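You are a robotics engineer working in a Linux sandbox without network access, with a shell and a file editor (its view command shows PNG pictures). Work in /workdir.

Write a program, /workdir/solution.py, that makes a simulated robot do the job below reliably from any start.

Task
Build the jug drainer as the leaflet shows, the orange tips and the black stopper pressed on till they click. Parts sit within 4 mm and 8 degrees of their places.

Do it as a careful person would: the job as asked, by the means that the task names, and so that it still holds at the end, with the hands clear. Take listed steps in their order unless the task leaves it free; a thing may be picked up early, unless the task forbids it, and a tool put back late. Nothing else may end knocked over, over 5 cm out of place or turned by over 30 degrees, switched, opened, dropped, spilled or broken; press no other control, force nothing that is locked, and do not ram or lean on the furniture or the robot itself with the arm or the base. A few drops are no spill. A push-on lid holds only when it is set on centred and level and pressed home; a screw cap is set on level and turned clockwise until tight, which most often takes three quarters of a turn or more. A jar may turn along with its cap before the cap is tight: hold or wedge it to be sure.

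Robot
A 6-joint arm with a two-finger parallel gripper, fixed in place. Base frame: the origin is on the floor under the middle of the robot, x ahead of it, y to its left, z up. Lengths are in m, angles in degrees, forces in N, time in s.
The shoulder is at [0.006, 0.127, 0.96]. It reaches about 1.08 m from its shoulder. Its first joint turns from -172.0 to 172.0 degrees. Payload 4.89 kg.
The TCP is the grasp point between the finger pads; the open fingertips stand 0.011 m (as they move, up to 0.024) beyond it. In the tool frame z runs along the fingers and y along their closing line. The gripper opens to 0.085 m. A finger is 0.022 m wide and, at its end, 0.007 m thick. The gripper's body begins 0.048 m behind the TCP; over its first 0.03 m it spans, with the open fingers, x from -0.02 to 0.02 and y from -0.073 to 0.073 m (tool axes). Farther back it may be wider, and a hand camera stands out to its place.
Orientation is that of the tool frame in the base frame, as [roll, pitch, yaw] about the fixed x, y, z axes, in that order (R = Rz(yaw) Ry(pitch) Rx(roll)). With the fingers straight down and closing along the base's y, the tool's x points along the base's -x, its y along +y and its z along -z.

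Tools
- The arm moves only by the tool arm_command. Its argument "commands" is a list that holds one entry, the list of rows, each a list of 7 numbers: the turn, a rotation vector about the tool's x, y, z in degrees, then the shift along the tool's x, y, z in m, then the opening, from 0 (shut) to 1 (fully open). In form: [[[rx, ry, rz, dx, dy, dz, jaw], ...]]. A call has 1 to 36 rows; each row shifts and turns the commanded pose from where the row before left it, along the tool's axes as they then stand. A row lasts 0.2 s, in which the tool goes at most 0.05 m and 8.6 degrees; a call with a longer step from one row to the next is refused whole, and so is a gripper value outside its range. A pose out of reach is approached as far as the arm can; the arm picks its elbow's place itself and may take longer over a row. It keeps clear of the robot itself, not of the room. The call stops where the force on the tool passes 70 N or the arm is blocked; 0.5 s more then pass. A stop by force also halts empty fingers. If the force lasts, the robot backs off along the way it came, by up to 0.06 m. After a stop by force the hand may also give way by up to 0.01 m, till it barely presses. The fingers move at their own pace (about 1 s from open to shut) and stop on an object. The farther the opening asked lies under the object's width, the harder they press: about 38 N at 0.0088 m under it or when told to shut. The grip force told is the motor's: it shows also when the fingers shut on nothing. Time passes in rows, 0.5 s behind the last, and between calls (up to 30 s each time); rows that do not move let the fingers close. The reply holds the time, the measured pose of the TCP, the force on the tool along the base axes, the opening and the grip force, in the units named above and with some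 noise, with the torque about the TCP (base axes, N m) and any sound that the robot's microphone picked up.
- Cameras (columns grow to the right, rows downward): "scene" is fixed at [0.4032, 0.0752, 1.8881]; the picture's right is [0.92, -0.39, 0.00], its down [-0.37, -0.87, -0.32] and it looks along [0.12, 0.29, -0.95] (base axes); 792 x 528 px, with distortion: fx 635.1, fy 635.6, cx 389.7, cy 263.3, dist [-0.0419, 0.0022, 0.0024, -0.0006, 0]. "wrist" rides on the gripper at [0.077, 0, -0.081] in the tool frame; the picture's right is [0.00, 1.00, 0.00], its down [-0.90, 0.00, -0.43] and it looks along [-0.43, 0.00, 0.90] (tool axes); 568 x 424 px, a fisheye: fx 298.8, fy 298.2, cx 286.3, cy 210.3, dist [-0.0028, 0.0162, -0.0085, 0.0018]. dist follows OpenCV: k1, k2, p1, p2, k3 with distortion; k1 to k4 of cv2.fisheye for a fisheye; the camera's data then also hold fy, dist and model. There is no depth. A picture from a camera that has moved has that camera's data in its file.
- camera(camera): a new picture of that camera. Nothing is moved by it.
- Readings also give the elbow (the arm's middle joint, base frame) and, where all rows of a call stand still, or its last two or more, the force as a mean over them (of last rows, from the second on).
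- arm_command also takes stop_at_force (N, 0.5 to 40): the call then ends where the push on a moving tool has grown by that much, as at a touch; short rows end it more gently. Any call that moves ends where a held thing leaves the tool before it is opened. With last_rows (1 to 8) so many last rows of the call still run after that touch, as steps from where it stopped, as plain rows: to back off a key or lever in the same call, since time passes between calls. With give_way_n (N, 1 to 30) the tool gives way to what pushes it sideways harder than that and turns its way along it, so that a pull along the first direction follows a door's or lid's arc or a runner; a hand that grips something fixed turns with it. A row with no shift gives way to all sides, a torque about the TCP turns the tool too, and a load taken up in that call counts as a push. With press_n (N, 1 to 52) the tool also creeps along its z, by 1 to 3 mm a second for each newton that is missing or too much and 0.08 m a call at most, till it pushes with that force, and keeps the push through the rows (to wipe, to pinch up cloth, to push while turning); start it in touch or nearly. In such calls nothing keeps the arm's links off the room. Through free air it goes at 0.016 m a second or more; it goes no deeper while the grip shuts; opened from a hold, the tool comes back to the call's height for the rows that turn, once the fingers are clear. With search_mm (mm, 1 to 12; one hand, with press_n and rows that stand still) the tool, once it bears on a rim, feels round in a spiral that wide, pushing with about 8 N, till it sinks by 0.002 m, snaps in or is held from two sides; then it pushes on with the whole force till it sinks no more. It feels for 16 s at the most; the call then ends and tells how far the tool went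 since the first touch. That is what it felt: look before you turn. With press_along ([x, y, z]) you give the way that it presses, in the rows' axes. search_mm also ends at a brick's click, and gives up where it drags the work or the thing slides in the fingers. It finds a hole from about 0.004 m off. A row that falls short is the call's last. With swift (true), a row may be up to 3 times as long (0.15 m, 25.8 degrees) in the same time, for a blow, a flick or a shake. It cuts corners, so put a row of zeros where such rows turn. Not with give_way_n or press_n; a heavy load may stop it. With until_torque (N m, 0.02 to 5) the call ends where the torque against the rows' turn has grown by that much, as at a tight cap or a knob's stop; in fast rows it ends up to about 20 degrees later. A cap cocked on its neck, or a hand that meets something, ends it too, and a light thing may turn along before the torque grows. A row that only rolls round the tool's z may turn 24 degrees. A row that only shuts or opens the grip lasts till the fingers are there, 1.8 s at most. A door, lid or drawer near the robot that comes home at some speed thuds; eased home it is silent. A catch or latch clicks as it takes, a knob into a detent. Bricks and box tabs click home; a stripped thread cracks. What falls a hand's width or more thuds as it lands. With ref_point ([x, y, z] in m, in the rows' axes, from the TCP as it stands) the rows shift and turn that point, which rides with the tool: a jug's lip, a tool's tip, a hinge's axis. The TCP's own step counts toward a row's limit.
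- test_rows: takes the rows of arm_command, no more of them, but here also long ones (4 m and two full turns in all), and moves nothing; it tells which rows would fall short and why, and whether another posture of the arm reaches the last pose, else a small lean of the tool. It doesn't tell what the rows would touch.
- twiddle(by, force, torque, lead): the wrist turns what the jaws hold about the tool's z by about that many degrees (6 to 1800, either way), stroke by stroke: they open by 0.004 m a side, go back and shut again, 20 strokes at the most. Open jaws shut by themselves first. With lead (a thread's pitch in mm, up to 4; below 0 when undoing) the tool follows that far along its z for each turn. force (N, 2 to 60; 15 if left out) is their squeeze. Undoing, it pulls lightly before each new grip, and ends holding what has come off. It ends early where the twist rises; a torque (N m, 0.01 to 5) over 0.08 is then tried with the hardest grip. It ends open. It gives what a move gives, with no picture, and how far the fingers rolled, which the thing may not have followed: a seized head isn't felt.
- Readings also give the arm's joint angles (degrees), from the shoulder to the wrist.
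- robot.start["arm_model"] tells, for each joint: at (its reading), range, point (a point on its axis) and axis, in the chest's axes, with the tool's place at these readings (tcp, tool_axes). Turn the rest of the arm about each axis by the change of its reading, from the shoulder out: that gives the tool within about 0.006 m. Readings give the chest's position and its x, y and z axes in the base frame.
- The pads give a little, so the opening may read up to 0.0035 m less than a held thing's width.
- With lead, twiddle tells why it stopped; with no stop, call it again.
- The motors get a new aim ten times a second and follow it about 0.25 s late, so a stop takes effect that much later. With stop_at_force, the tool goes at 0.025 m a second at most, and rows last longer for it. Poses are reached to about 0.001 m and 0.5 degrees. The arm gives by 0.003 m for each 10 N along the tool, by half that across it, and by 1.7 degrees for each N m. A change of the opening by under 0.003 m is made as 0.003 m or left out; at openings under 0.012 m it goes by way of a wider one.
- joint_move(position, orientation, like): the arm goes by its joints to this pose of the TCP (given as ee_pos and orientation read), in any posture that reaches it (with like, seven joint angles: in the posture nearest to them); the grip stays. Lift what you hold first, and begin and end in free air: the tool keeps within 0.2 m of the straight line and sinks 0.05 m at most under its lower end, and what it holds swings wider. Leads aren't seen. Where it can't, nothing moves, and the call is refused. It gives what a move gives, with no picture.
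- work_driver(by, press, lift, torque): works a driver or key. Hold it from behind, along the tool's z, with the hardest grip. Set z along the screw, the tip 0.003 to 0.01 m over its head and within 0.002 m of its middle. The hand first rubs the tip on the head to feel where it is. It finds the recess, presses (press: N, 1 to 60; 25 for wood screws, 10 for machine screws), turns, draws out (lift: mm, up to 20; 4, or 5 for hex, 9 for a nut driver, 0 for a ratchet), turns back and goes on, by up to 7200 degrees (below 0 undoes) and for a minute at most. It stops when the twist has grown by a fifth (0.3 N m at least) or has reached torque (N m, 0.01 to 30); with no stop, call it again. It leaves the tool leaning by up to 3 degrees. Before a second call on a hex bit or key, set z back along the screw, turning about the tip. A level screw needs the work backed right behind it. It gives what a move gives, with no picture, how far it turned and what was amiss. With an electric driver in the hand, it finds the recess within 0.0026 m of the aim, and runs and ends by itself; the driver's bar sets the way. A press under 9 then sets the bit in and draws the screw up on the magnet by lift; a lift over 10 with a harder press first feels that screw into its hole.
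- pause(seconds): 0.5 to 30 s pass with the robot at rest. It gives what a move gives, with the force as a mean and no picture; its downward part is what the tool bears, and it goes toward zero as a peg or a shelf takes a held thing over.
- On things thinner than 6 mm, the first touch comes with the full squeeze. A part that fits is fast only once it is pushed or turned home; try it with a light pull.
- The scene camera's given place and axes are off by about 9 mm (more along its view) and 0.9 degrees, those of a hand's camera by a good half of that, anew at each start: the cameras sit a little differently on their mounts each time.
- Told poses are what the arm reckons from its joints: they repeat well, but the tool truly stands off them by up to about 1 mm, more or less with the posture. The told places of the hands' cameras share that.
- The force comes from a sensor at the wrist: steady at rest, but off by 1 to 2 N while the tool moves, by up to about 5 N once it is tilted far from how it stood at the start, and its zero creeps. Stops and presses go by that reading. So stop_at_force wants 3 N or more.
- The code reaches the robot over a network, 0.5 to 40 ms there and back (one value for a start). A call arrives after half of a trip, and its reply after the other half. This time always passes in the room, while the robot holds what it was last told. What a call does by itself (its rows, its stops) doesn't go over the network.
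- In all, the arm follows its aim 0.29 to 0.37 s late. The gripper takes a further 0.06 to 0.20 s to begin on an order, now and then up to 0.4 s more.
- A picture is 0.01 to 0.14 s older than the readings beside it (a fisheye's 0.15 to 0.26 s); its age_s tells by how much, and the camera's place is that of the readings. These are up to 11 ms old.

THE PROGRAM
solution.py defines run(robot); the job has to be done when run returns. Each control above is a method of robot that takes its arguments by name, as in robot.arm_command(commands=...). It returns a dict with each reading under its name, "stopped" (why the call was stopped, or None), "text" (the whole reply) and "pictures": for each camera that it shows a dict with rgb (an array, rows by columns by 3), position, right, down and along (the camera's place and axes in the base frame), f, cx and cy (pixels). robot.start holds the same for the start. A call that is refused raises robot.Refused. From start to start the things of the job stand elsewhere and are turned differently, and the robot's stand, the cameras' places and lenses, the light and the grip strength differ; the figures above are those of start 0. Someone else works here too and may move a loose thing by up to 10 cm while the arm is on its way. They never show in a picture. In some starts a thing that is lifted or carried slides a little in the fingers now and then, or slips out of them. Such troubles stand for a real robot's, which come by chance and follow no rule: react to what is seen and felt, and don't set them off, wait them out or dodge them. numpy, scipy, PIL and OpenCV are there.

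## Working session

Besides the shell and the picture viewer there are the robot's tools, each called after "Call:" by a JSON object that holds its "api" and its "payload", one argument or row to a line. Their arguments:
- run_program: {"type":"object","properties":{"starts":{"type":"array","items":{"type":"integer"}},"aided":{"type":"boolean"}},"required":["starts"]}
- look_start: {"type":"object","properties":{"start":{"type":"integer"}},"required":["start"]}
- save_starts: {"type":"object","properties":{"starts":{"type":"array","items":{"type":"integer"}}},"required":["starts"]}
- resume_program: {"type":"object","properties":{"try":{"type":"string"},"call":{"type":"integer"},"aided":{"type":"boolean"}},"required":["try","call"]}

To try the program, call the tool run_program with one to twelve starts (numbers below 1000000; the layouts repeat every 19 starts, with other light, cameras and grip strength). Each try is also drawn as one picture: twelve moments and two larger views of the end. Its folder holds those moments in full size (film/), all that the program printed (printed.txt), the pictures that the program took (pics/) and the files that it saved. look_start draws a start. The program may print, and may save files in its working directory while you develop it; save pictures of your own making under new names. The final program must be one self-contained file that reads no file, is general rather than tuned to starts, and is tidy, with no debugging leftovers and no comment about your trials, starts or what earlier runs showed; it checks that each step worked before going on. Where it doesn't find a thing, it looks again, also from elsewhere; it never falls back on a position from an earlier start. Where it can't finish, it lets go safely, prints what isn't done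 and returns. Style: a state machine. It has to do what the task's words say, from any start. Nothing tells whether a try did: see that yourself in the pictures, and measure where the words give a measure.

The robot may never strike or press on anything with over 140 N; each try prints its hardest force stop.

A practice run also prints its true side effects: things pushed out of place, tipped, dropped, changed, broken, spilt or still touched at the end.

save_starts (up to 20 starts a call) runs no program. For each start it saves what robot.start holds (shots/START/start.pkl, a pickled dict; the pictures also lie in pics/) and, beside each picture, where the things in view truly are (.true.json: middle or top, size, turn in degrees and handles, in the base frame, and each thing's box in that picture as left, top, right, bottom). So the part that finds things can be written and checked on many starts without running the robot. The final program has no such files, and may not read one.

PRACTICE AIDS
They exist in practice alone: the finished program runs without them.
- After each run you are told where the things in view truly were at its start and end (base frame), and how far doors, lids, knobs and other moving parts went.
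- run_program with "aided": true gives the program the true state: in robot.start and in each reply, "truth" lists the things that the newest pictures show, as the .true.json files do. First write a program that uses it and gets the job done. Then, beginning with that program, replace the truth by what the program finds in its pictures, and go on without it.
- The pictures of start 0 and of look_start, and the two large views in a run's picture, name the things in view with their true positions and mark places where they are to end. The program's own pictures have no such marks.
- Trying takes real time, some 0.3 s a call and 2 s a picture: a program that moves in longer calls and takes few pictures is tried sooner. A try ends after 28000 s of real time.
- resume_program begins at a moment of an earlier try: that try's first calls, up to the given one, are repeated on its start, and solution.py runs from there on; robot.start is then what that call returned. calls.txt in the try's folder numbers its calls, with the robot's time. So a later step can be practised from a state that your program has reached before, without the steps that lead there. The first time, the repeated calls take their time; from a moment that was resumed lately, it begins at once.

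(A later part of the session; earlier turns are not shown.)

```bash
cd /workdir; cat src/d_plan.py src/e_hand.py
```

```text
# ---------------------------------------------------------------- room to move

SHOULDER = np.array([60.0, 0, 960])
CAMERA = np.array([77.0, 0, -81])
FULL_OPENING = 85
SPARE_OPENING = 13
LEAST_SPARE_OPENING = 7


def posture(poses):
    """The arm's three wrist points, the way its last joint counts from, and that joint's angle."""
    along = poses[..., :3, 2]
    wrist = origin(poses) - 242 * along
    radial = (wrist - SHOULDER) * (1, 1, 0)
    sine = np.minimum(134 / distance(radial, 0), 1)[..., None]
    sideways = sine * unit(radial) + np.sqrt(1 - sine ** 2) * np.cross(Z, unit(radial))
    back = unit(np.cross(sideways, along))
    points = np.stack([wrist, wrist + 100 * back, wrist + 100 * back - 134 * sideways], -2)
    roll = np.arctan2(np.sum(np.cross(along, back) * poses[..., :3, 0], -1), np.sum(back * poses[..., :3, 0], -1))
    return points, back, np.degrees(roll)


def strain(poses, rise):
    """How awkward these tool poses are for the arm, which must also be able to rise from them."""
    points, _, roll = posture(poses)
    offset = points[..., 2, :] - SHOULDER
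    stretch = np.maximum(distance(offset, 0), distance(offset + rise * Z, 0))
    lean = angle_between(poses[..., :3, 2], -Z)
    fold = distance(offset, 0)
    possible = (stretch < 808) & (fold > 240) & (distance(offset[..., :2], 0) > 150) & (abs(roll) < 160) & (lean < 64)
    strains = (lean / 50) ** 2 + (roll / 180) ** 2 / 2 + ramp(stretch, 770, 808) + ramp(fold, 280, 240)
    return np.where(possible, strains, np.inf)


def sweep(start, goal, shares):
    """Tool poses on the straight way between two, along which the last joint stays in its range."""
    poses = start + shares[:, None, None] * (goal - start)
    along = poses[:, :3, 2] = unit(poses[:, :3, 2])
    back = posture(poses)[1]
    roll = np.radians(np.interp(shares, [0, 1], [posture(start)[2], posture(goal)[2]]))[:, None]
    poses[:, :3, 0] = back * np.cos(roll) + np.cross(along, back) * np.sin(roll)
    poses[:, :3, 1] = np.cross(along, poses[:, :3, 0])
    return poses


def block(low, high, spacing):
    return grid(*[np.linspace(a, b, int(np.ceil((b - a) / spacing)) + 1) for a, b in zip(low, high)])


def finger_points(narrow, wide):
    """The room that the fingers' ends sweep between two openings."""
    tip = fingertip(narrow)
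    one = np.vstack([block((-11, narrow / 2, tip - 14), (11, wide / 2 + 7, tip), 7),
                     block((-11, narrow / 2, tip - 38), (11, wide / 2 + 13, tip - 22), 9)])
    return np.vstack([one, one * (1, -1, 1)])


def body_points(wide):
    """The room that the rest of the hand and its camera take."""
    link = block((-16, wide / 2 + 4, -38), (16, wide / 2 + 26, -26), 12)
    palm = block((-20, -70, -72), (20, 70, -50), 14), block((-20, -60, -90), (20, 60, -86), 14)
    barrel = lathe((24, -84), (39, -94), (39, -122), (39, -150), (20, -180), (42, -180), (42, -215))
    box = block((-58, -24, -130), (-42, 24, -83), 16)
    camera = block((66, -16, -108), (98, 16, -78), 16), block((45, 0, -125), (85, 0, -110), 15)
    return np.vstack([link, link * (1, -1, 1), *palm, barrel, box, *camera])


def wrist_points(poses):
    """The underside of the arm's wrist at each of the tool poses."""
    underside = lathe((20, -58), (55, -35))[::4]
    return (posture(poses)[0][:, :, None] + underside).reshape(len(poses), 3 * len(underside), 3)


class Terrain:
    """The heights of all that is known to stand on the table, on a grid along the base."""
    CELL = 2.0
    CORNER = np.array([-900.0, -400])
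    CLUTTER_BEGINS = 135
    CLUTTER_HEIGHT = 260

    def __init__(self, kit, boards, base, obstacles):
        self.kit = kit
        self.heights = np.zeros((400, 900), np.float32)
        for corners in boards:
            self.paint(corners)
        self.paint(apply(base, slab(174, 94, [FLOOR])))
        self.ground = self.heights.copy()
        self.paint(apply(base, TRAY.corners))
        self.paint(apply(base, slab(172, 92, [FLOOR])), hollow=True)
        for piece in BASE.pieces:
            corners = piece.corners * (1, 1, 0) + FLOOR * Z if piece.hollow else piece.corners
            self.paint(apply(base, corners), piece.hollow)
        for corners in obstacles:
            self.paint(corners)
        self.snug, self.padded = (cv2.dilate(self.heights, cv2.getStructuringElement(cv2.MORPH_ELLIPSE, (size, size)))
                                  for size in (5, 11))
        behind = self.CORNER[1] + self.CELL * np.arange(400) - self.CLUTTER_BEGINS
        self.wary = np.maximum(self.padded, self.CLUTTER_HEIGHT * ramp(behind, 0, 50)[:, None])

    def paint(self, corners, hollow=False):
        local = apply(inverse(self.kit), corners)
        cells = np.round((local[:, :2] - self.CORNER) / self.CELL).astype(np.int32)
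        inside = cv2.fillConvexPoly(np.zeros(self.heights.shape, np.uint8), cv2.convexHull(cells), 1) > 0
        top = local[:, 2].max()
        self.heights[inside] = top if hollow else np.maximum(self.heights[inside], top)

    def above(self, layer, points):
        """How high the points are over one of the layers."""
        local = (points - origin(self.kit)).astype(np.float32) @ self.kit[:3, :3].astype(np.float32)
        column, row = (np.clip((local[..., axis] - self.CORNER[axis]) / self.CELL + 0.5, 0, size - 1).astype(np.int32)
                       for axis, size in enumerate(layer.shape[::-1]))
        return local[..., 2] - layer[row, column]

    def spots(self, local):
        """The points on the ground at these places, which are given along and across the base."""
        points = apply(self.kit, np.c_[local, np.zeros(len(local))])
        return points - self.above(self.ground, points)[:, None] * Z

    def headroom(self, poses, opening, load=None):
        """How far the hand, and a load given by points in the tool's frame, could sink on the way."""
        points = np.vstack([finger_points(opening, opening), body_points(opening)] + ([] if load is None else [load]))
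        return self.above(self.wary, np.concatenate([apply(poses, points), wrist_points(poses)], -2)).min(-1)

    def cost(self, poses, width, wide):
        """How bad it is to shut or open the fingers between two openings at each of the poses."""
        shape, poses = poses.shape[:-2], poses.reshape(-1, 4, 4)
        cost = strain(poses, 100) + (angle_between(poses[:, :3, 1], Z) - 90) ** 2 / 400
        left = np.flatnonzero(cost < np.inf)
        fingers = apply(poses[left], finger_points(width, wide))
        room, near = (self.above(layer, fingers).min(-1, initial=99) for layer in (self.heights, self.snug))
        cost[left] += np.where(room < 0.7, np.inf, 0.1 * ramp(room, 2, 0.7) + 2 * ramp(near, 0.7, -3))
        left = np.flatnonzero(cost < np.inf)
        body = np.concatenate([apply(poses[left], body_points(wide)), wrist_points(poses[left])], -2)
        room, near, doubtful = (self.above(layer, body).min(-1) for layer in (self.snug, self.padded, self.wary))
        cost[left] += np.where(room < 2, np.inf, ramp(near, 12, 2) + 3 * (near < 2) + np.maximum(-doubtful, 0) / 30)
        return cost.reshape(shape)


# ---------------------------------------------------------------- grips

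@dataclass
class Plan:
    """How to take a part and where to put it: the tool's pose in the part's frame, and the part's poses."""
    cost: float
    grip: np.ndarray
    width: float
    opening: float
    start: np.ndarray
    end: np.ndarray
    final: bool
    slide: float = 0


def cheapest(plans):
    return min((plan for plan in plans if plan and plan.cost < np.inf), key=lambda plan: plan.cost, default=None)


def grips(kind, hold):
    """The tool poses in the part's frame that make this hold, and how poor a grip each one is."""
    start, end = np.array(hold.line, float)
    contact = np.linspace(start, end, int(distance(start, end)) * 2 + 1)
    aim, slant, depth = grid(hold.aims, np.arange(-180, 180, 7.5), np.arange(-10.5, 18.1, 1.5)).T
    tip = fingertip(hold.width)
    ahead = -X if hold.axis @ Z else -Z
    square = frame(0 * Z, np.c_[np.cross(hold.axis, ahead), hold.axis, ahead])
    poses = shift(start + aim[:, None] * (end - start)) @ square @ turn(Y, -slant) @ shift((depth - tip)[:, None] * Z)
    x, _, z = np.moveaxis(apply(inverse(poses), contact), -1, 0)
    overlap = ((abs(x) < 11) & (z < tip) & (z > tip - 37)).sum(1) / 2
    x, y, z = np.moveaxis(apply(inverse(poses), kind.surface), -1, 0)
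    beside = abs(y) - hold.width / 2
    in_the_way = (abs(x) < 12.5) & (z < tip + 1) & (beside > 1) & (beside < 25 + tip - z) | (abs(x) < 25) & (z < -32)
    cost = (hold.cost + 4 * ramp(overlap, min(22, distance(start, end)), 0) ** 2 + 0.04 * (18 - depth)
            + np.minimum(abs(slant - hold.slant), 90) / 60 + abs(aim - hold.aims[0]))
    usable = (overlap >= 2.5) & ~in_the_way.any(1)
    return poses[usable], cost[usable]


def alike(kind, pose):
    """All poses in which the part looks as in this one; a round one has a level y axis in the first."""
    if kind.round and angle_between(pose[:3, 2], Z) % 179 > 1:
        level = unit(np.cross(Z, pose[:3, 2]))
        pose = frame(origin(pose), np.c_[np.cross(level, pose[:3, 2]), level, pose[:3, 2]])
    poses = pose @ turn(Z, np.arange(kind.spins) * 360 / kind.spins)
    return np.concatenate([poses, poses @ kind.flip]) if kind.reversible else poses


def aversion(tools, shunned):
    """The extra cost of tool poses near those that have failed, the more so if they are turned alike."""
    return sum(ramp(distance(origin(tools), origin(tool)), 30, 15)
               * (1 + 2 * (distance(tools[..., :3, :3], tool[:3, :3]).max(-1) < 0.3)) for tool in shunned)


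def plan_move(kind, pose, ends, penalties, terrain, shunned, final=False, tight=False, askew=False):
    """The cheapest plan that takes the part from its pose to one of the ends, or None.
    In a tight spot the fingers may open less, and a makeshift hold will do for setting the part down.
    With askew the pads meet the part at an angle."""
    starts, plans = alike(kind, pose), []
    turning = (3 - np.einsum("aij,bij->ab", starts[:, :3, :3], ends[:, :3, :3])) / 12
    holds = [*kind.holds, *kind.makeshifts] if tight and not final else kind.holds
    for hold, spare in product(holds, [SPARE_OPENING, LEAST_SPARE_OPENING] if tight else [SPARE_OPENING]):
        opening = hold.width + spare
        poses, costs = grips(kind, hold)
        if askew:
            pads = shift((fingertip(hold.width) - 6) * Z)
            skews = pads @ turn([X, -X, Z, -Z], 16) @ inverse(pads)
            poses, costs = (poses[:, None] @ skews).reshape(-1, 4, 4), costs.repeat(len(skews))
        tools = starts @ poses[:, None]
        taking = terrain.cost(tools, hold.width, opening) + aversion(tools, shunned) + (SPARE_OPENING - spare) / 6
        left = np.flatnonzero(taking.min(1) < np.inf)
        if len(left):
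            putting = terrain.cost(ends @ poses[left, None], hold.width, opening) + penalties
            total = costs[left, None, None] + taking[left, :, None] + putting[:, None] + turning
            grip, start, end = least = np.unravel_index(total.argmin(), total.shape)
            plans.append(Plan(total[least], poses[left[grip]], hold.width, opening, starts[start], ends[end], final))
    return cheapest(plans)


def plan_shove(kind, pose, terrain, terrain_with_part, shunned):
    """A pose for the shut fingers beside the part, and a level way for them that shoves the part
    to where it has more room; or None."""
    body, middle = apply(pose, kind.surface), apply(pose, kind.middle)
    floor = max(body[:, 2].min(), middle[2] - terrain.above(terrain.ground, middle))
    heading, lean, setback = grid(np.arange(0, 360, 15), [140, 160, 180, 200, 220], [17, 27]).T
    turns = turn(Z, heading) @ turn(Y, lean)
    lowest = apply(turns, finger_points(0, 0))[..., 2].min(1)
    turns = shift(np.c_[-fingertip(0) * turns[:, :2, 2], floor + 2.5 - lowest]) @ turns
    options = []

    def snagged(points):
        return (terrain.above(terrain.heights, points) < -2.5).mean()

    for ahead in (terrain.kit @ turn(Z, np.arange(0, 360, 15)))[:, :3, 0]:
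        in_line = abs((body - middle) @ np.cross(Z, ahead)) < 12
        rear = middle * (1, 1, 0) + ((body - middle) @ ahead)[in_line].min(initial=0) * ahead
        tools = shift(rear - setback[:, None] * ahead) @ turns
        cost = terrain_with_part.cost(tools, 0, 0) + aversion(tools, shunned)
        for length in range(10, 131, 10):
            before, after = (abs(apply(inverse(terrain.kit), middle + step * ahead)[1]) for step in (0, length))
            moved, ways = body + length * ahead, (length + setback - 9)[:, None] * ahead
            cost = np.maximum(cost, terrain.cost(shift(ways) @ tools, 0, 0))
            jam = max(snagged(moved) - snagged(body), 0)
            if jam > 0.01 and length > 20 or after > max(before, 100) or cost.min() == np.inf:
                break
            around = moved[::7, None] * (1, 1, 0) + lathe((12, floor + 3), (45, floor + 60))[::2]
            crowding = (terrain.above(terrain.heights, around) < 0).mean()
            if length >= 20:
                merit = -cost.min() - 40 * crowding - 60 * jam - length / 100
                options.append((merit, (tools[cost.argmin()], ways[cost.argmin()])))
    return best(options)[1]

# ---------------------------------------------------------------- the hand

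class Slipped(Exception):
    """The held part has left the fingers."""


class Blocked(Exception):
    """The arm did not get where it was sent."""


class Hand:
    """The arm, its gripper and its camera. Rows count from the commanded pose, so that is kept in aim."""

    def __init__(self, robot):
        self.robot = robot
        self.mount = np.eye(4)
        self.white = None
        self.opening = FULL_OPENING
        self.held_width = None
        self.clicked = False
        self.read(robot.start)
        self.aim = self.pose
        self.bracket = inverse(self.pose) @ told_pose(robot.start["pictures"]["wrist"])

    def read(self, reply):
        axes = Rotation.from_euler("xyz", reply["orientation"], degrees=True).as_matrix()
        self.pose = frame(1000 * np.array(reply["ee_pos"]), axes)
        self.gap = 1000 * reply["finger_gap"]
        self.force = np.array(reply["ft_force"])
        self.stopped = reply.get("stopped")
        self.clicked |= any(sound in str(reply.get("heard")) for sound in ("snap", "click"))

    @property
    def across(self):
        """The level direction square to the closing line, in which a held part can swing."""
        return unit(np.cross(self.pose[:3, 1], Z))

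    def send(self, steps, **options):
        rows = [[*map(float, step), self.opening / FULL_OPENING] for step in steps]
        self.read(self.robot.arm_command(commands=[rows], **options))
        if self.stopped:
            self.aim = self.pose
        self.check_load()

    def check_load(self):
        if self.held_width and ("left the tool" in str(self.stopped) or self.gap < self.held_width - 2.5):
            self.held_width = None
            raise Slipped

    def move(self, goal, pace=40.0, touch=None):
        """Goes straight to a pose, by at most pace in a row. With touch, a force in N, it stops at a
        push of that size, and tells whether it did."""
        shares = np.linspace(0, 1, 41)
        way = sweep(self.aim, goal, shares)
        turns = distance([rotation_vector(a, b) for a, b in zip(way, way[1:])], 0)
        shifts = distance(origin(way[1:]), origin(way[:-1]))
        effort = np.r_[0, np.cumsum(np.maximum(shifts / pace, turns / 7.5) + 1e-6)]
        times = np.linspace(0, 1, int(effort[-1] * (1 if touch else 1.5)) + 2)
        if not touch:
            times = np.r_[times ** 2 * (3 - 2 * times), 1]
        way = sweep(self.aim, goal, np.interp(times * effort[-1], effort, shares))
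        steps = [np.r_[rotation_vector(a, b), origin(inverse(a) @ b) / 1000] for a, b in zip(way, way[1:])]
        for first in range(0, len(steps), 36):
            self.send(steps[first:first + 36], **({"stop_at_force": touch} if touch else {}))
            if self.stopped and touch:
                return True
            if self.stopped:
                raise Blocked
        error = np.r_[origin(inverse(goal) @ self.pose), rotation_vector(goal, self.pose)]
        if distance(error[:3], 0) > 6 or distance(error[3:], 0) > 3:
            self.aim = self.pose
            raise Blocked
        settled = distance(origin(goal), origin(way[0])) < 45
        self.aim = goal @ nudge(error * (1 if distance(error[:3], 0) > 2.5 else 0.3 * settled))
        return False

    def rise(self, height, pace=25.0):
        self.move(shift(height * Z) @ self.aim, pace)

    def travel(self, goal, terrain, load=None, margin=35):
        """Goes up, across and down again, so that hand and load pass over everything by the margin."""
        way = sweep(self.aim, goal, np.linspace(0, 1, 60))
        needed = origin(way)[:, 2] + margin - terrain.headroom(way, max(self.gap, self.opening), load)
        ends = origin(way)[[0, -1], 2]
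        if np.all(needed <= origin(way)[:, 2] + 5):
            self.move(goal)
            return
        halves = np.maximum([needed[:31].max(), needed[30:].max()], ends.min())
        if abs(halves[0] - halves[1]) < 70:
            halves[:] = halves.max()
        for station, half in ((0, 0), (30, 0), (30, 1), (-1, 1)) if np.ptp(halves) else ((0, 0), (-1, 1)):
            pose = shift(max(halves[half] - origin(way[station])[2], 0) * Z) @ way[station]
            if abs(pose - self.aim).max() > 0.05:
                self.move(pose, 40 if load is None else 30)
        cramped = load is not None or needed[-1] > ends[1] + margin - 10
        if halves[1] > ends[1] + 0.05 and self.move(goal, 22, touch=12 if cramped else None):
            raise Blocked

    def open(self, opening):
        self.held_width = None
        if abs(min(opening, FULL_OPENING) - self.opening) > 0.1:
            self.opening = min(opening, FULL_OPENING)
            self.send(np.zeros((2, 6)))

    def take(self, width):
        """Shuts the fingers, and tells whether a thing of about this width is between them."""
        self.open(0)
        if max(width - 5, width / 2) < self.gap < width + 3:
            self.held_width = self.gap
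        self.clicked = False
        return self.held_width is not None

    def press(self, force, **options):
        down = [float(share) for share in -self.aim[2, :3]]
        self.send(np.zeros((10, 6)), press_n=force, press_along=down, **options)
        self.send([np.r_[0, 0, 0, -np.array(down) * 0.0004 * max(self.force[2], 0)], np.zeros(6)])
        self.aim = self.pose

    def look(self, camera="wrist"):
        shot = self.robot.camera(camera=camera)["pictures"][camera]
        if camera != "wrist":
            return Picture(shot, np.eye(4))
        self.pose = told_pose(shot) @ inverse(self.bracket)
        return Picture(shot, self.mount, self.white, self.pose, self.gap)
```

```bash
cd /workdir; sed -n 1,330p src/f_job.py
```

```text
# ---------------------------------------------------------------- the job

@dataclass(eq=False)
class Part:
    """One of the kit's parts: its pose if that is known, the place that it was first taken from,
    the place where it went missing, and the number of its seat once it is built in."""
    kind: Kind
    pose: np.ndarray = None
    source: np.ndarray = None
    lost_at: np.ndarray = None
    seat: int = None

    @property
    def middle(self):
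        return apply(self.pose, self.kind.middle)

    @property
    def tilt(self):
        tilt = angle_between(self.pose[:3, 2], Z)
        return min(tilt, 180 - tilt) if self.kind.reversible else tilt


class Builder:
    """The state machine. Each state is a method that returns the next one, or None at the end.

    find_base > calibrate > survey > choose > locate > pick > carry > align > insert > verify > choose ...
    A part that is not where it was leads to seek. One that cannot go straight to its seat passes through
    set_down or shove and is located anew; one that has not clicked passes through press_home. A slip leads
    to recover, a blocked arm to back_off. After rough going, and when no step is left, inspect looks the
    drainer over; give_up ends a job that cannot be finished.
    """
    MOST_ATTEMPTS = 22
    MOST_REPAIRS = 6
    USUAL_TABLE_HEIGHT = 710
    HOPS = (2, 0), (-2, 0), (0, 3), (0, -3), (4.5, 0), (-4.5, 0)

    def __init__(self, robot):
        self.robot = robot
        self.hand = Hand(robot)
        self.home = self.hand.pose
        self.parts = [Part(kind) for kind in LEAFLET_ORDER for _ in kind.seats]
        self.base = self.kit = self.first_pictures = None
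        self.kind = self.seat = self.part = self.plan = None
        self.boards, self.jigs, self.empty_places, self.misses, self.shunned = [], [], [], [], []
        self.attempts = self.insertions = self.blocks = self.surveys = self.repairs = 0

    def run(self):
        state = self.find_base
        while state:
            try:
                state = state()
            except Slipped:
                state = self.recover
            except (Blocked, self.robot.Refused):
                state = self.back_off

    # ------------------------------------------------------------ what is known

    def known(self, without=None):
        return [part for part in self.parts if part.pose is not None and part is not without]

    def known_pieces(self, without=None):
        for part in self.known(without):
            pose = part.pose if part.seat is None else self.seat_pose(part.kind, part.seat)
            for piece in part.kind.pieces:
                if piece.facing is None:
                    yield apply(pose, piece.corners), piece.material

    def terrain(self, without=None):
        obstacles = self.jigs + [corners for corners, _ in self.known_pieces(without)]
        return Terrain(self.kit, self.boards, self.base, obstacles)

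    def open_steps(self):
        built = {(part.kind, part.seat) for part in self.parts}
        return [(kind, seat) for kind in LEAFLET_ORDER for seat in range(len(kind.seats)) if (kind, seat) not in built]

    def seat_pose(self, kind, seat):
        return self.base @ shift(kind.seats[seat])

    def open_seats_near(self, point, radius):
        return [seat for kind, seat in self.open_steps()
                if kind is self.kind and distance(origin(self.seat_pose(kind, seat))[:2], point[:2]) < radius]

    def credit(self, part, score, pose):
        """The score of a sighting of the part, less what speaks against it: that another part or a jig is there,
        that the place has proved empty or the fingers have missed there, or that it looked the same before
        the part was taken from elsewhere."""
        kind, middle = part.kind, apply(pose, part.kind.middle)
        taken = [(other.middle, max(18, 0.6 * kind.radius) if other.kind is kind and other.seat is None else 12)
                 for other in self.known(without=part)]
        taken += [(jig.mean(0), 14) for jig in self.jigs] + [(place, 8) for place in self.empty_places]
        if any(distance(middle, place) < radius for place, radius in taken):
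            return 0
        score -= min(0.12 * sum(distance(middle, place) < 15 for place in self.misses), 0.3)
        if part.source is None or distance(middle, part.source) < kind.radius:
            return score
        return score - 1.5 * max(match(kind, pose[None], self.first_pictures, 2.5)[0] - 0.35, 0)

    def best_sighting(self, part, sightings, pictures, leniency=1.0, play=1.0):
        """Of (score, pose) pairs, the pose that is most surely this part's, or None."""
        kind, least = part.kind, leniency * part.kind.least_score
        credited = [(self.credit(part, score, pose), pose) for score, pose in sightings if score > 0.8 * least]
        terrain, rated = self.terrain(without=part), []
        for score, pose in sorted(credited, key=lambda pair: -pair[0])[:40]:
            if score > 0.8 * least:
                near = squarest(pictures, apply(pose, kind.middle))
                pose = fit(kind, pose, near, freedoms(kind, 1.7, play))
                score += scrutiny(kind, pose, near) - oddness(kind, pose, terrain, part.source is None)
                rated.append((score, pose))
        score, pose = best(rated)
        return pose if score > 0.9 * least else None

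    def spots_near(self, point, radius):
        offsets = grid(*[np.arange(-radius, radius + 1, 3)] * 2)
        return self.terrain().spots(apply(inverse(self.kit), point)[:2] + offsets[distance(offsets, 0) <= radius])

    # ------------------------------------------------------------ looking

    def look_at(self, target, reach, heading=0, lean=0, side=0):
        """Takes a picture of a point from about this distance and direction, as near as the arm can get."""
        terrain = self.terrain()
        changes = grid([0, -30, 30], [0, -12, 12, 24, 36], [0, -10, 10, -20, 20], [1, 1.15, 1.35, 1.6, 2])
        turns = (turn(Z, bearing(self.kit[:3, 1]) + heading + changes[:, 0]) @ turn(Y, 180)
                 @ turn(X, side + changes[:, 2]) @ turn(Y, -lean - changes[:, 1]))
        poses = shift(target) @ turns @ shift(-CAMERA - reach * changes[:, 3:] * unit(np.array([-0.2, 0, 1])))
        cost = (abs(changes[:, :3]) / (40, 20, 15)).sum(1) + 4 * np.log(changes[:, 3]) + strain(poses, 40)
        cost += np.maximum(30 - terrain.headroom(poses, FULL_OPENING), 0) / 2
        try:
            self.hand.travel(poses[cost.argmin()], terrain, margin=25)
        except Blocked:
            if self.hand.stopped:
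                raise
        self.hand.open(FULL_OPENING)
        return self.hand.look()

    def look_closely(self, part):
        """Two pictures of a part from left and right; of a lying one also a third, of its nearer end."""
        reach = 170 + part.kind.radius
        pictures = [self.look_at(part.middle, reach, lean=15, side=side) for side in (-18, 18)]
        if 45 < part.tilt < 150:
            along, across = unit((inverse(self.kit) @ part.pose)[:2, 2]) * 45
            pictures.append(self.look_at(part.middle, reach, lean=abs(across) - 8, side=np.sign(across) * along))
        return pictures

    def discount_known(self, pictures):
        for corners, material in self.known_pieces():
            for picture in pictures:
                picture.discount(corners, material)

    def rise_clear(self):
        self.hand.rise(max(origin(self.kit)[2] + 220 - origin(self.hand.aim)[2], 0))

    def adopt_base(self, pose):
        self.base = level(pose)
        away = self.base[:3, 1] @ (origin(self.base) - SHOULDER) > 0
        self.kit = self.base if away else self.base @ turn(Z, 180)

    # ------------------------------------------------------------ states: finding the kit

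    def find_base(self):
        hand = self.hand
        spots = grid(np.arange(-300, 1000, 16), np.arange(-1000, 1000, 16), [self.USUAL_TABLE_HEIGHT])
        spots = spots[abs(distance(spots[:, :2], 0) - 700) < 350]
        for swing in (0, 35, -35, 70, -70):
            hand.move(shift(100 * Z) @ turn(Z, swing) @ self.home)
            guesses = [(*best(search(TRAY, [picture], spots, [0], step=16)), origin(picture.camera))
                       for picture in (hand.look("scene"), hand.look())]
            for score, pose, eye in sorted(guesses, key=lambda guess: -guess[0]):
                if score < TRAY.least_score:
                    break
                ray = origin(pose) - eye
                self.adopt_base(shift(ray / ray[2] * (self.USUAL_TABLE_HEIGHT - origin(pose)[2])) @ pose)
                pictures = [self.look_at(origin(self.base), 430, side=side) for side in (-15, 15)]
                near = origin(self.base) + grid(*[np.arange(-100, 101, 10)] * 2, np.arange(-60, 61, 20))
                score, pose = best(search(TRAY, pictures, near, [0], step=8))
                if score > TRAY.least_score + 0.2:
                    self.adopt_base(pose)
                    hand.white = np.mean([picture.white for picture in pictures], 0)
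                    return self.calibrate
        return self.give_up

    def calibrate(self):
        """Measures the camera's mount and the base, from four sides and from points along it."""
        for reach, least in ((260, 0.52), (300, 0.46), (235, 0.38)):
            pictures = [self.look_at(apply(self.kit, (0, -10, FLOOR)), reach, *direction)
                        for direction in ((0, -25, 0), (80, -15, 15), (0, 10, 0), (-80, -15, -15))]
            pictures += [self.look_at(apply(self.kit, (x, -35, 0)), reach + 70) for x in (220, 110, -110, -220)]
            score, (base, mount) = best(fit_base_and_mount(shift(rise * Z) @ self.base, pictures, reaches)
                                        for rise in (0, 7, -7) for reaches in ((16, 12, 8, 6, 4), (8, 6, 4)))
            if score > least:
                self.hand.mount = mount
                self.adopt_base(base)
                return self.survey
        return self.give_up

    def survey(self):
        """Scans the table for the boards and for the parts whose places are not known.
        Before the first step these all stand upright, and it scans anew from elsewhere while one is missing."""
        fresh = self.kind is None
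        lean, stagger = ((0, 0), (-15, 60), (12, -40))[self.surveys % 3]
        self.rise_clear()
        pictures = [self.look_at(apply(self.kit, (x + stagger, -35, 0)), 330, lean=lean) for x in range(-480, 600, 118)]
        if self.surveys == 0:
            self.first_pictures, self.boards = deepcopy(pictures), find_boards(self.kit, pictures)
        self.surveys += 1
        depths = np.arange(-210, 160, 3) if fresh else np.arange(-165, 250, 3)
        spots = self.terrain().spots(grid(np.arange(-660, 780, 3), depths))
        leniency, play = (0.8, 0.15) if fresh else (1, 1)
        for kind in LEAFLET_ORDER if fresh else [self.kind]:
            missing = [part for part in self.parts if part.kind is kind and part.pose is None]
            self.discount_known(pictures)
            sightings = search(kind, pictures, spots, [0] if fresh else kind.rests, play=play) if missing else []
            for part in missing:
                part.pose = self.best_sighting(part, sightings, pictures, leniency, play)
                if fresh and kind.jig and part.pose is not None:
                    foot = level(part.pose)
                    foot[2, 3] = origin(self.kit)[2] + BOARD_HEIGHT
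                    self.jigs += [apply(foot, corners) for corners in kind.jig]
        self.empty_places = []
        return self.survey if fresh and len(self.known()) < len(self.parts) and self.surveys < 3 else self.choose

    # ------------------------------------------------------------ states: building in one part

    def choose(self):
        """Takes up the leaflet's next step, with the nearest loose part of its kind."""
        steps = self.open_steps()
        if not steps:
            return self.inspect
        if steps[0] != (self.kind, self.seat):
            self.kind, self.seat = steps[0]
            self.attempts, self.blocks, self.part = 0, 0, None
            self.empty_places, self.misses, self.shunned = [], [], []
        self.attempts += 1
        if self.attempts > self.MOST_ATTEMPTS:
            return self.give_up
        loose = [part for part in self.known() if part.kind is self.kind and part.seat is None]
        if not loose:
            self.attempts += 3
            missing = [part for part in self.parts if part.kind is self.kind and part.pose is None]
            self.part = next((part for part in missing if part.lost_at is not None), None)
            return self.seek if self.part else self.survey
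        if self.part not in loose:
            self.part = min(loose, key=lambda part: distance(part.middle, origin(self.seat_pose(self.kind, self.seat))))
        return self.locate

    def locate(self):
        """Measures the part from close by, and finds which way up it is."""
        part, kind = self.part, self.kind
        pictures = self.look_closely(part)
        for seat in self.open_seats_near(part.middle, 12):
            if self.sits(part, seat, pictures):
                self.seat = seat
                return self.press_home if kind.clicks else self.verify
        spots = self.spots_near(part.middle, 12)
        spots = np.vstack([spots, spots * (1, 1, 0) + apply(part.pose, kind.corners)[:, 2].min() * Z])
        sightings = [self.best_sighting(part, search(kind, pictures, spots, [tilt]), pictures, 0.8)
                     for tilt in kind.rests]
        guesses = [pose for pose in (part.pose, *sightings) if pose is not None]
        terrain = self.terrain(without=part)
        pose = refine(kind, guesses, pictures, terrain, part.source is None)
        score = match(kind, pose[None], pictures, 1.5)[0]
        score += scrutiny(kind, pose, pictures) - oddness(kind, pose, terrain)
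        if self.credit(part, score, pose) < 0.72 * kind.least_score:
            self.empty_places.append(part.middle)
            return self.seek
        part.pose = pose
        for seat in self.open_seats_near(part.middle, 5) if kind.clicks else []:
            if abs(part.middle - apply(self.seat_pose(kind, seat), kind.middle))[2] < 12:
                self.seat = seat
                return self.press_home
        return self.pick

    def seek(self):
        """Looks for the part round about its last place: in the seats, lying flat, and then leaning."""
        part, kind = self.part, self.kind
        if part.pose is None:
            place, heading = part.lost_at, 50 * (-1) ** self.surveys
        else:
            place, heading = part.middle * (1, 1, 0) + origin(self.kit) * Z, 0
        part.pose, part.lost_at = None, place if part.lost_at is None else part.lost_at
        self.rise_clear()
        pictures = [self.look_at(place, 310, heading, lean, side) for lean, side in ((5, -20), (-18, 0), (5, 20))]
        seats = self.open_seats_near(place, 170)
        for seat in seats:
            found = Part(kind)
            self.sits(found, seat, pictures)
            if found.pose is not None and self.credit(part, 1, found.pose) > 0.6:
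                part.pose = found.pose
                return self.choose
        self.discount_known(pictures)
        spots = self.spots_near(place, 170)
        spots = np.vstack([spots, spots[spots[:, 2] > origin(self.kit)[2] + 15] + 13 * Z,
                           *(origin(self.seat_pose(kind, seat)) + block((-6, -6, 0), (6, 6, 68), 4) for seat in seats)])
        sightings = search(kind, pictures, spots, kind.rests)
        part.pose = self.best_sighting(part, sightings, pictures, 1.15)
        if part.pose is None:
            for tilt, roll in kind.leanings:
                sightings += search(kind, pictures, spots, [tilt], roll=roll)
            part.pose = self.best_sighting(part, sightings, pictures)
        return self.survey if part.pose is None else self.choose

    def free_places(self, terrain):
        """Level poses, turned all ways, at a point on the bare table beside the kit with room round it."""
        points = apply(self.kit, grid(np.arange(480, 700, 10), [-40, -20, 0], [1]))
        around = points[:, None] + lathe((0, 0), (40, 0), (70, 0), (100, 0))
        crowding = (terrain.above(terrain.heights, around) < 0).sum(1)
        place = points[(crowding + distance(points, origin(self.kit)) / 100).argmin()]
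        return shift(place) @ turn(Z, np.arange(0, 360, 30))

    def make_plan(self, part, terrain, shunned, tight=False):
        """A plan that builds the part in, or that stands it upright in the open."""
        kind, plans = self.kind, []
        if kind.jig or part.tilt < 45:
            ends = alike(kind, shift(kind.let_go * Z) @ self.seat_pose(kind, self.seat))
            plans.append(plan_move(kind, part.pose, ends, 0, terrain, shunned, final=True, tight=tight))
        if not kind.jig and not (part.tilt < 45 and plans[0] and plans[0].cost < 3):
            places = self.free_places(terrain)
            ends = np.concatenate([places @ attitudes(kind, tilt, np.inf)[0] for tilt in (0, *kind.topples_upright)])
            plans.append(plan_move(kind, part.pose, ends, 5 if part.tilt < 45 else 3, terrain, shunned, tight=tight))
        return cheapest(plans)

    def make_thorough_plan(self, part, terrain, shunned):
        """Also weighs tight grips, and first laying the part in the open, where it can be taken better."""
        kind, plans = self.kind, [self.make_plan(part, terrain, shunned)]
        if plans[0] and plans[0].cost < 6.5:
            return plans[0]
        plans.append(self.make_plan(part, terrain, shunned, tight=True))
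        places = self.free_places(terrain)
        lying = min(kind.rests, key=lambda tilt: abs(tilt - 90))
        if abs(lying - 90) < 5:
```

```bash
cd /workdir; sed -n 330,600p src/f_job.py
```

```text
        if abs(lying - 90) < 5:
            ends = places[::2] @ attitudes(kind, lying, np.inf)[0]
            sequels = [self.make_plan(Part(kind, end), terrain, []) for end in ends]
            penalties = np.array([1.5 + sequel.cost if sequel else np.inf for sequel in sequels])
            plans.append(plan_move(kind, part.pose, ends, penalties, terrain, shunned, tight=True))
        if distance(part.middle, origin(places[0])) > 70:
            bottom = part.middle * (1, 1, 0) + apply(part.pose, kind.corners)[:, 2].min() * Z
            ends = places @ shift(-bottom) @ part.pose
            plans.append(plan_move(kind, part.pose, ends, 10, terrain, shunned, tight=True))
            if cheapest(plans) is None:
                return plan_move(kind, part.pose, ends[::2], 12, terrain, shunned, tight=True, askew=True)
        return cheapest(plans)

    def pick(self):
        hand, part, kind = self.hand, self.part, self.kind
        self.plan = plan = self.make_thorough_plan(part, self.terrain(without=part), self.shunned)
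        if plan is None or plan.cost > 18 and self.plan_to_shove():
            return self.shove
        self.shunned.append(plan.start @ plan.grip)
        hand.travel(shift(55 * Z) @ plan.start @ plan.grip, self.terrain(), margin=25)
        self.misses.append(part.middle)
        picture = hand.look()
        pose = fit(kind, plan.start, [picture], [1.5, 1.5, 0.2, 0.3, 0.3, 0.5], (4, 3, 2))
        if match(kind, pose[None], [picture], 1.5, shown=0.3)[0] < 0.6 * kind.least_score:
            return self.choose
        tool = pose @ plan.grip
        hand.open(plan.opening)
        hand.move(shift(52 * Z) @ tool)
        if hand.move(tool, 3, touch=5):
            if origin(hand.pose)[2] > origin(tool)[2] + 4:
                hand.rise(45, 10)
                return self.inspect
            hand.rise(0.7 + fingertip(plan.width) - fingertip(hand.gap))
        if not hand.take(plan.width):
            self.release()
            return self.inspect
        self.shunned.pop()
        self.misses = []
        self.insertions = 0
        part.source, part.lost_at = part.middle if part.source is None else part.source, None
        plan.grip = shift((origin(hand.pose) - origin(tool))[2] * pose[2, :3]) @ plan.grip
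        hand.rise(20, 10)
        return self.carry if plan.final else self.set_down

    def carry_to(self, pose):
        load = apply(inverse(self.plan.grip), self.kind.surface)
        margin = 22 + 25 * min(self.blocks, 3)
        self.hand.travel(pose @ self.plan.grip, self.terrain(without=self.part), load, margin)

    def carry(self):
        self.carry_to(shift((self.kind.entry - self.kind.let_go + 20) * Z) @ self.plan.end)
        return self.align

    def measure_grip(self, picture):
        """The part's pose in the fingers. It may have slid down, unless a touch has told its height, or swung."""
        hand, kind = self.hand, self.kind
        pivot = frame(apply(hand.pose, 10 * Z), np.c_[hand.across, np.cross(Z, hand.across), Z])
        slides = [0] if self.insertions else np.arange(-18, 2, 1.5)
        rolls = np.arange(-9, 9.1, 1.5) if kind.wobbles else [0]
        slips = grid([-2, 0, 2], [0], slides, rolls, np.arange(-15, 15.1, 0.5), [0])
        doubts = (abs(slips) / (40, 1, 200, 60, 150, 1)).sum(1) * (5 if kind.clicks else 1)
        poses = pivot @ nudge(slips) @ inverse(pivot) @ hand.pose @ inverse(self.plan.grip)
        scores = match(kind, poses, [picture], 1.5, shown=0.15) - doubts
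        rated, twist = [], 3 if kind.wobbles and (self.part.tilt > 20 or self.insertions) else 0.1
        for number in [*peaks(kind, poses, scores, 1.2, 20), doubts.argmin()]:
            pose = fit(kind, poses[number], [picture], [0.3, 0.1, 0.5, 0.5, 1.1, twist], (2, 2, 2), pivot)
            rated.append((scores[number] + 2 * (agreement(kind, pose, [picture]) - doubts[number]), pose))
        return best(rated)[1]

    def align(self):
        """Measures the base and how the part sits in the fingers, and brings the part over its seat."""
        hand, kind, plan = self.hand, self.kind, self.plan
        for _ in range(3):
            picture = hand.look()
            base = settle_base(self.base, [picture])
            plan.end, self.base = base @ inverse(self.base) @ plan.end, base
            pose = self.measure_grip(picture)
            plan.slide += origin(hand.pose @ inverse(plan.grip))[2] - origin(pose)[2]
            plan.grip = inverse(pose) @ hand.pose
            goal = shift((kind.entry - kind.let_go + 9) * Z) @ plan.end
            miss = distance(apply(pose, kind.corners)[:, :2], apply(goal, kind.corners)[:, :2]).max()
            hand.move(goal @ plan.grip, 10)
            if miss < 2:
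                break
        return self.insert

    def insert(self):
        """Lowers the part till it touches, feels for its seat if need be, and lets go only once it is in."""
        hand, kind, plan = self.hand, self.kind, self.plan
        goal, rim = plan.end @ plan.grip, kind.entry - kind.let_go
        engaged = rim - 1.7 if kind.clicks else min(0.55 * rim, 22)

        def height():
            return origin(hand.pose)[2] - origin(goal)[2]

        def is_in():
            return hand.clicked or height() < 4 or height() + plan.slide < engaged

        def lower(aim):
            return hand.move(shift(-(plan.slide + 6) * Z) @ aim, 2.5, touch=5)

        touched = lower(goal)
        touch = height()
        for step, twist in self.HOPS if kind.jig and self.insertions == 1 else ():
            if touched and not is_in():
                aim = shift(step * hand.across) @ plan.end @ turn(Z, twist) @ plan.grip
                hand.rise(4)
                hand.move(shift((touch + 3) * Z) @ aim)
                touched = lower(aim)
        if touched and not is_in() and (self.insertions == 2 or not kind.jig):
            hand.press(10, search_mm=4)
        if (touched or kind.let_go) and is_in():
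            if not kind.let_go and not hand.clicked:
                hand.press(30 if kind.clicks else 8)
            self.part.pose = self.seat_pose(kind, self.seat)
            self.release()
            return self.press_home if kind.clicks and not hand.clicked else self.verify
        slid = max(touch - rim, -plan.slide)
        plan.grip, plan.slide = shift(slid * plan.end[2, :3]) @ plan.grip, plan.slide + slid
        hand.rise(rim + slid + 9 - height(), 8)
        self.insertions += 1
        if self.insertions < 3:
            return self.align
        plan.end, plan.final = plan.start, False
        return self.set_down

    def release(self):
        self.hand.open(self.plan.opening)
        self.hand.aim = self.hand.pose
        self.hand.rise(50)

    def press_home(self):
        """Presses the part on from above with the shut fingers, and feels how high it then stands."""
        hand, part = self.hand, self.part
        top = apply(self.seat_pose(self.kind, self.seat), 2 * self.kind.middle)
        tools = shift(top + fingertip(0) * Z) @ turn(Z, np.arange(0, 360, 30)) @ turn(Y, 180)
        tool = tools[self.terrain(without=part).cost(tools, 0, 0).argmin()]
        hand.travel(shift(30 * Z) @ tool, self.terrain(), margin=20)
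        hand.open(0)
        hand.clicked = False
        touched = hand.move(shift(-4 * Z) @ tool, 2, touch=5)
        if touched:
            hand.press(38)
        height = origin(hand.pose)[2] - origin(tool)[2]
        hand.rise(40)
        if hand.clicked or touched and height < 2:
            part.seat = self.seat
            return self.choose
        self.empty_places.append(part.middle)
        return self.seek

    def sits(self, part, seat, pictures):
        """Measures a part near a seat, and tells whether it sits in it."""
        kind, wanted = part.kind, self.seat_pose(part.kind, seat)
        heights = np.arange(0, min(kind.entry, 15) + 1, 3)
        starts, fits = shift(heights[:, None] * Z) @ wanted, []
        for spread, tries, bonus in (([0.5, 0.5, 1, 2.5, 2.5, 1], 80, 0.2), ([2, 2, 2, 7, 7, 6], 400, 0)):
            poses, scores = climb(kind.crown, starts, pictures, spread, [2.5, 2, 1.5, 1.5], starts, tries)
            pose = poses[(scores - heights / 300).argmax()]
            pose = fit(kind.crown, pose, pictures, [0.3, 0.3, 1, 1, 1, 1], pivot=shift(origin(pose)))
            fits.append((likeness(kind.crown, pose, pictures) + bonus, pose))
        score, pose = best(fits)
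        if score < 1.15:
            return False
        part.pose = pose @ kind.flip if kind.fits_upside_down and is_upside_down(kind, pose, pictures) else pose
        foot = min(kind.entry, kind.middle[2]) * Z
        offset = apply(part.pose, foot) - apply(wanted, foot)
        return distance(np.maximum(offset, (-99, -99, 0)), 0) < 4 and part.tilt < 6 + 120 / kind.radius

    def verify(self):
        if self.sits(self.part, self.seat, self.look_closely(self.part)):
            self.part.seat = self.seat
        return self.choose if self.attempts == 1 and self.part.seat is not None else self.inspect

    # ------------------------------------------------------------ states: trouble and the end

    def set_down(self):
        self.carry_to(shift(30 * Z) @ self.plan.end)
        self.hand.move(shift(-4 * Z) @ self.plan.end @ self.plan.grip, 2, touch=4)
        self.part.pose = self.plan.end
        self.release()
        return self.inspect if self.insertions or self.blocks else self.choose

    def plan_to_shove(self):
        return plan_shove(self.kind, self.part.pose, self.terrain(without=self.part), self.terrain(), self.shunned)

    def shove(self):
        """Shoves a part that the fingers cannot get round to where they can."""
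        hand, part, plan = self.hand, self.part, self.plan_to_shove()
        if plan is None:
            self.attempts += 2
            self.empty_places.append(part.middle)
            return self.seek
        tool, way = plan
        self.shunned.append(tool)
        hand.open(0)
        hand.travel(shift(30 * Z) @ tool, self.terrain(), margin=25)
        if hand.move(shift(-1.5 * Z) @ tool, 3, touch=4):
            hand.rise(1)
        start = origin(hand.aim)
        hand.move(shift(way) @ hand.aim, 5, touch=6)
        gone = (origin(hand.aim) - start) * (1, 1, 0)
        part.source = part.middle if part.source is None else part.source
        part.pose = shift(gone - unit(gone) * min(12, distance(gone, 0))) @ part.pose
        hand.move(shift(50 * Z - 6 * unit(way)) @ hand.aim, 15)
        return self.inspect

    def recover(self):
        """A part has slipped out: lets it come to rest, and looks for it where it fell."""
        self.part.pose = self.hand.pose @ inverse(self.plan.grip)
        self.hand.open(self.plan.opening)
        self.robot.pause(seconds=2)
        self.hand.rise(50)
        return self.seek

    def back_off(self):
        """Draws a blocked arm up from things, or, high over them, toward the middle of its reach."""
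        hand = self.hand
        self.attempts += 1
        self.blocks += bool(hand.stopped)
        if self.attempts > self.MOST_ATTEMPTS or self.kit is None:
            return self.give_up
        outward = (origin(hand.pose) - SHOULDER) * (1, 1, 0)
        if origin(hand.pose)[2] > origin(self.kit)[2] + 210:
            hand.move(shift(np.clip(550 - distance(outward, 0), -60, 60) * unit(outward) + 25 * Z) @ hand.aim, 10)
        else:
            hand.rise(45, 10)
        if hand.held_width:
            return self.carry if self.plan.final else self.set_down
        return self.inspect if self.surveys else self.find_base

    def inspect(self):
        """Looks over the base and what is built, with the hand clear; what is out of place is taken up again."""
        self.rise_clear()
        pictures = [self.look_at(apply(self.kit, (x, -10, 60)), 290, lean=lean, side=side)
                    for x, lean, side in ((-90, 15, 15), (0, -10, 0), (90, 15, -15))]
        self.base = follow_base(self.base, pictures)
        capped = [part.seat for part in self.parts if part.kind is TIP]
        for part in self.parts:
            if part.seat is None or part.kind.clicks or part.kind is POST and part.seat in capped:
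                continue
            part.pose = self.seat_pose(part.kind, part.seat)
            if self.sits(replace(part), part.seat, pictures):
                continue
            if not self.sits(part, part.seat, self.look_closely(part)):
                part.seat = None
                self.repairs += 1
        if not self.open_steps():
            print("The jug drainer is built.")
            return None
        return self.give_up if self.repairs > self.MOST_REPAIRS else self.choose

    def give_up(self):
        """Puts back what is in the hand, draws the hand away and tells what is left to do."""
        try:
            if self.hand.held_width:
                self.plan.end = self.plan.start
                self.set_down()
            if self.kit is not None:
                self.rise_clear()
        except (Slipped, Blocked, self.robot.Refused):
            self.hand.open(FULL_OPENING)
        print("Not done:", ", ".join(f"{kind.name} {seat + 1}" for kind, seat in self.open_steps()))


def run(robot):
    Builder(robot).run()
```

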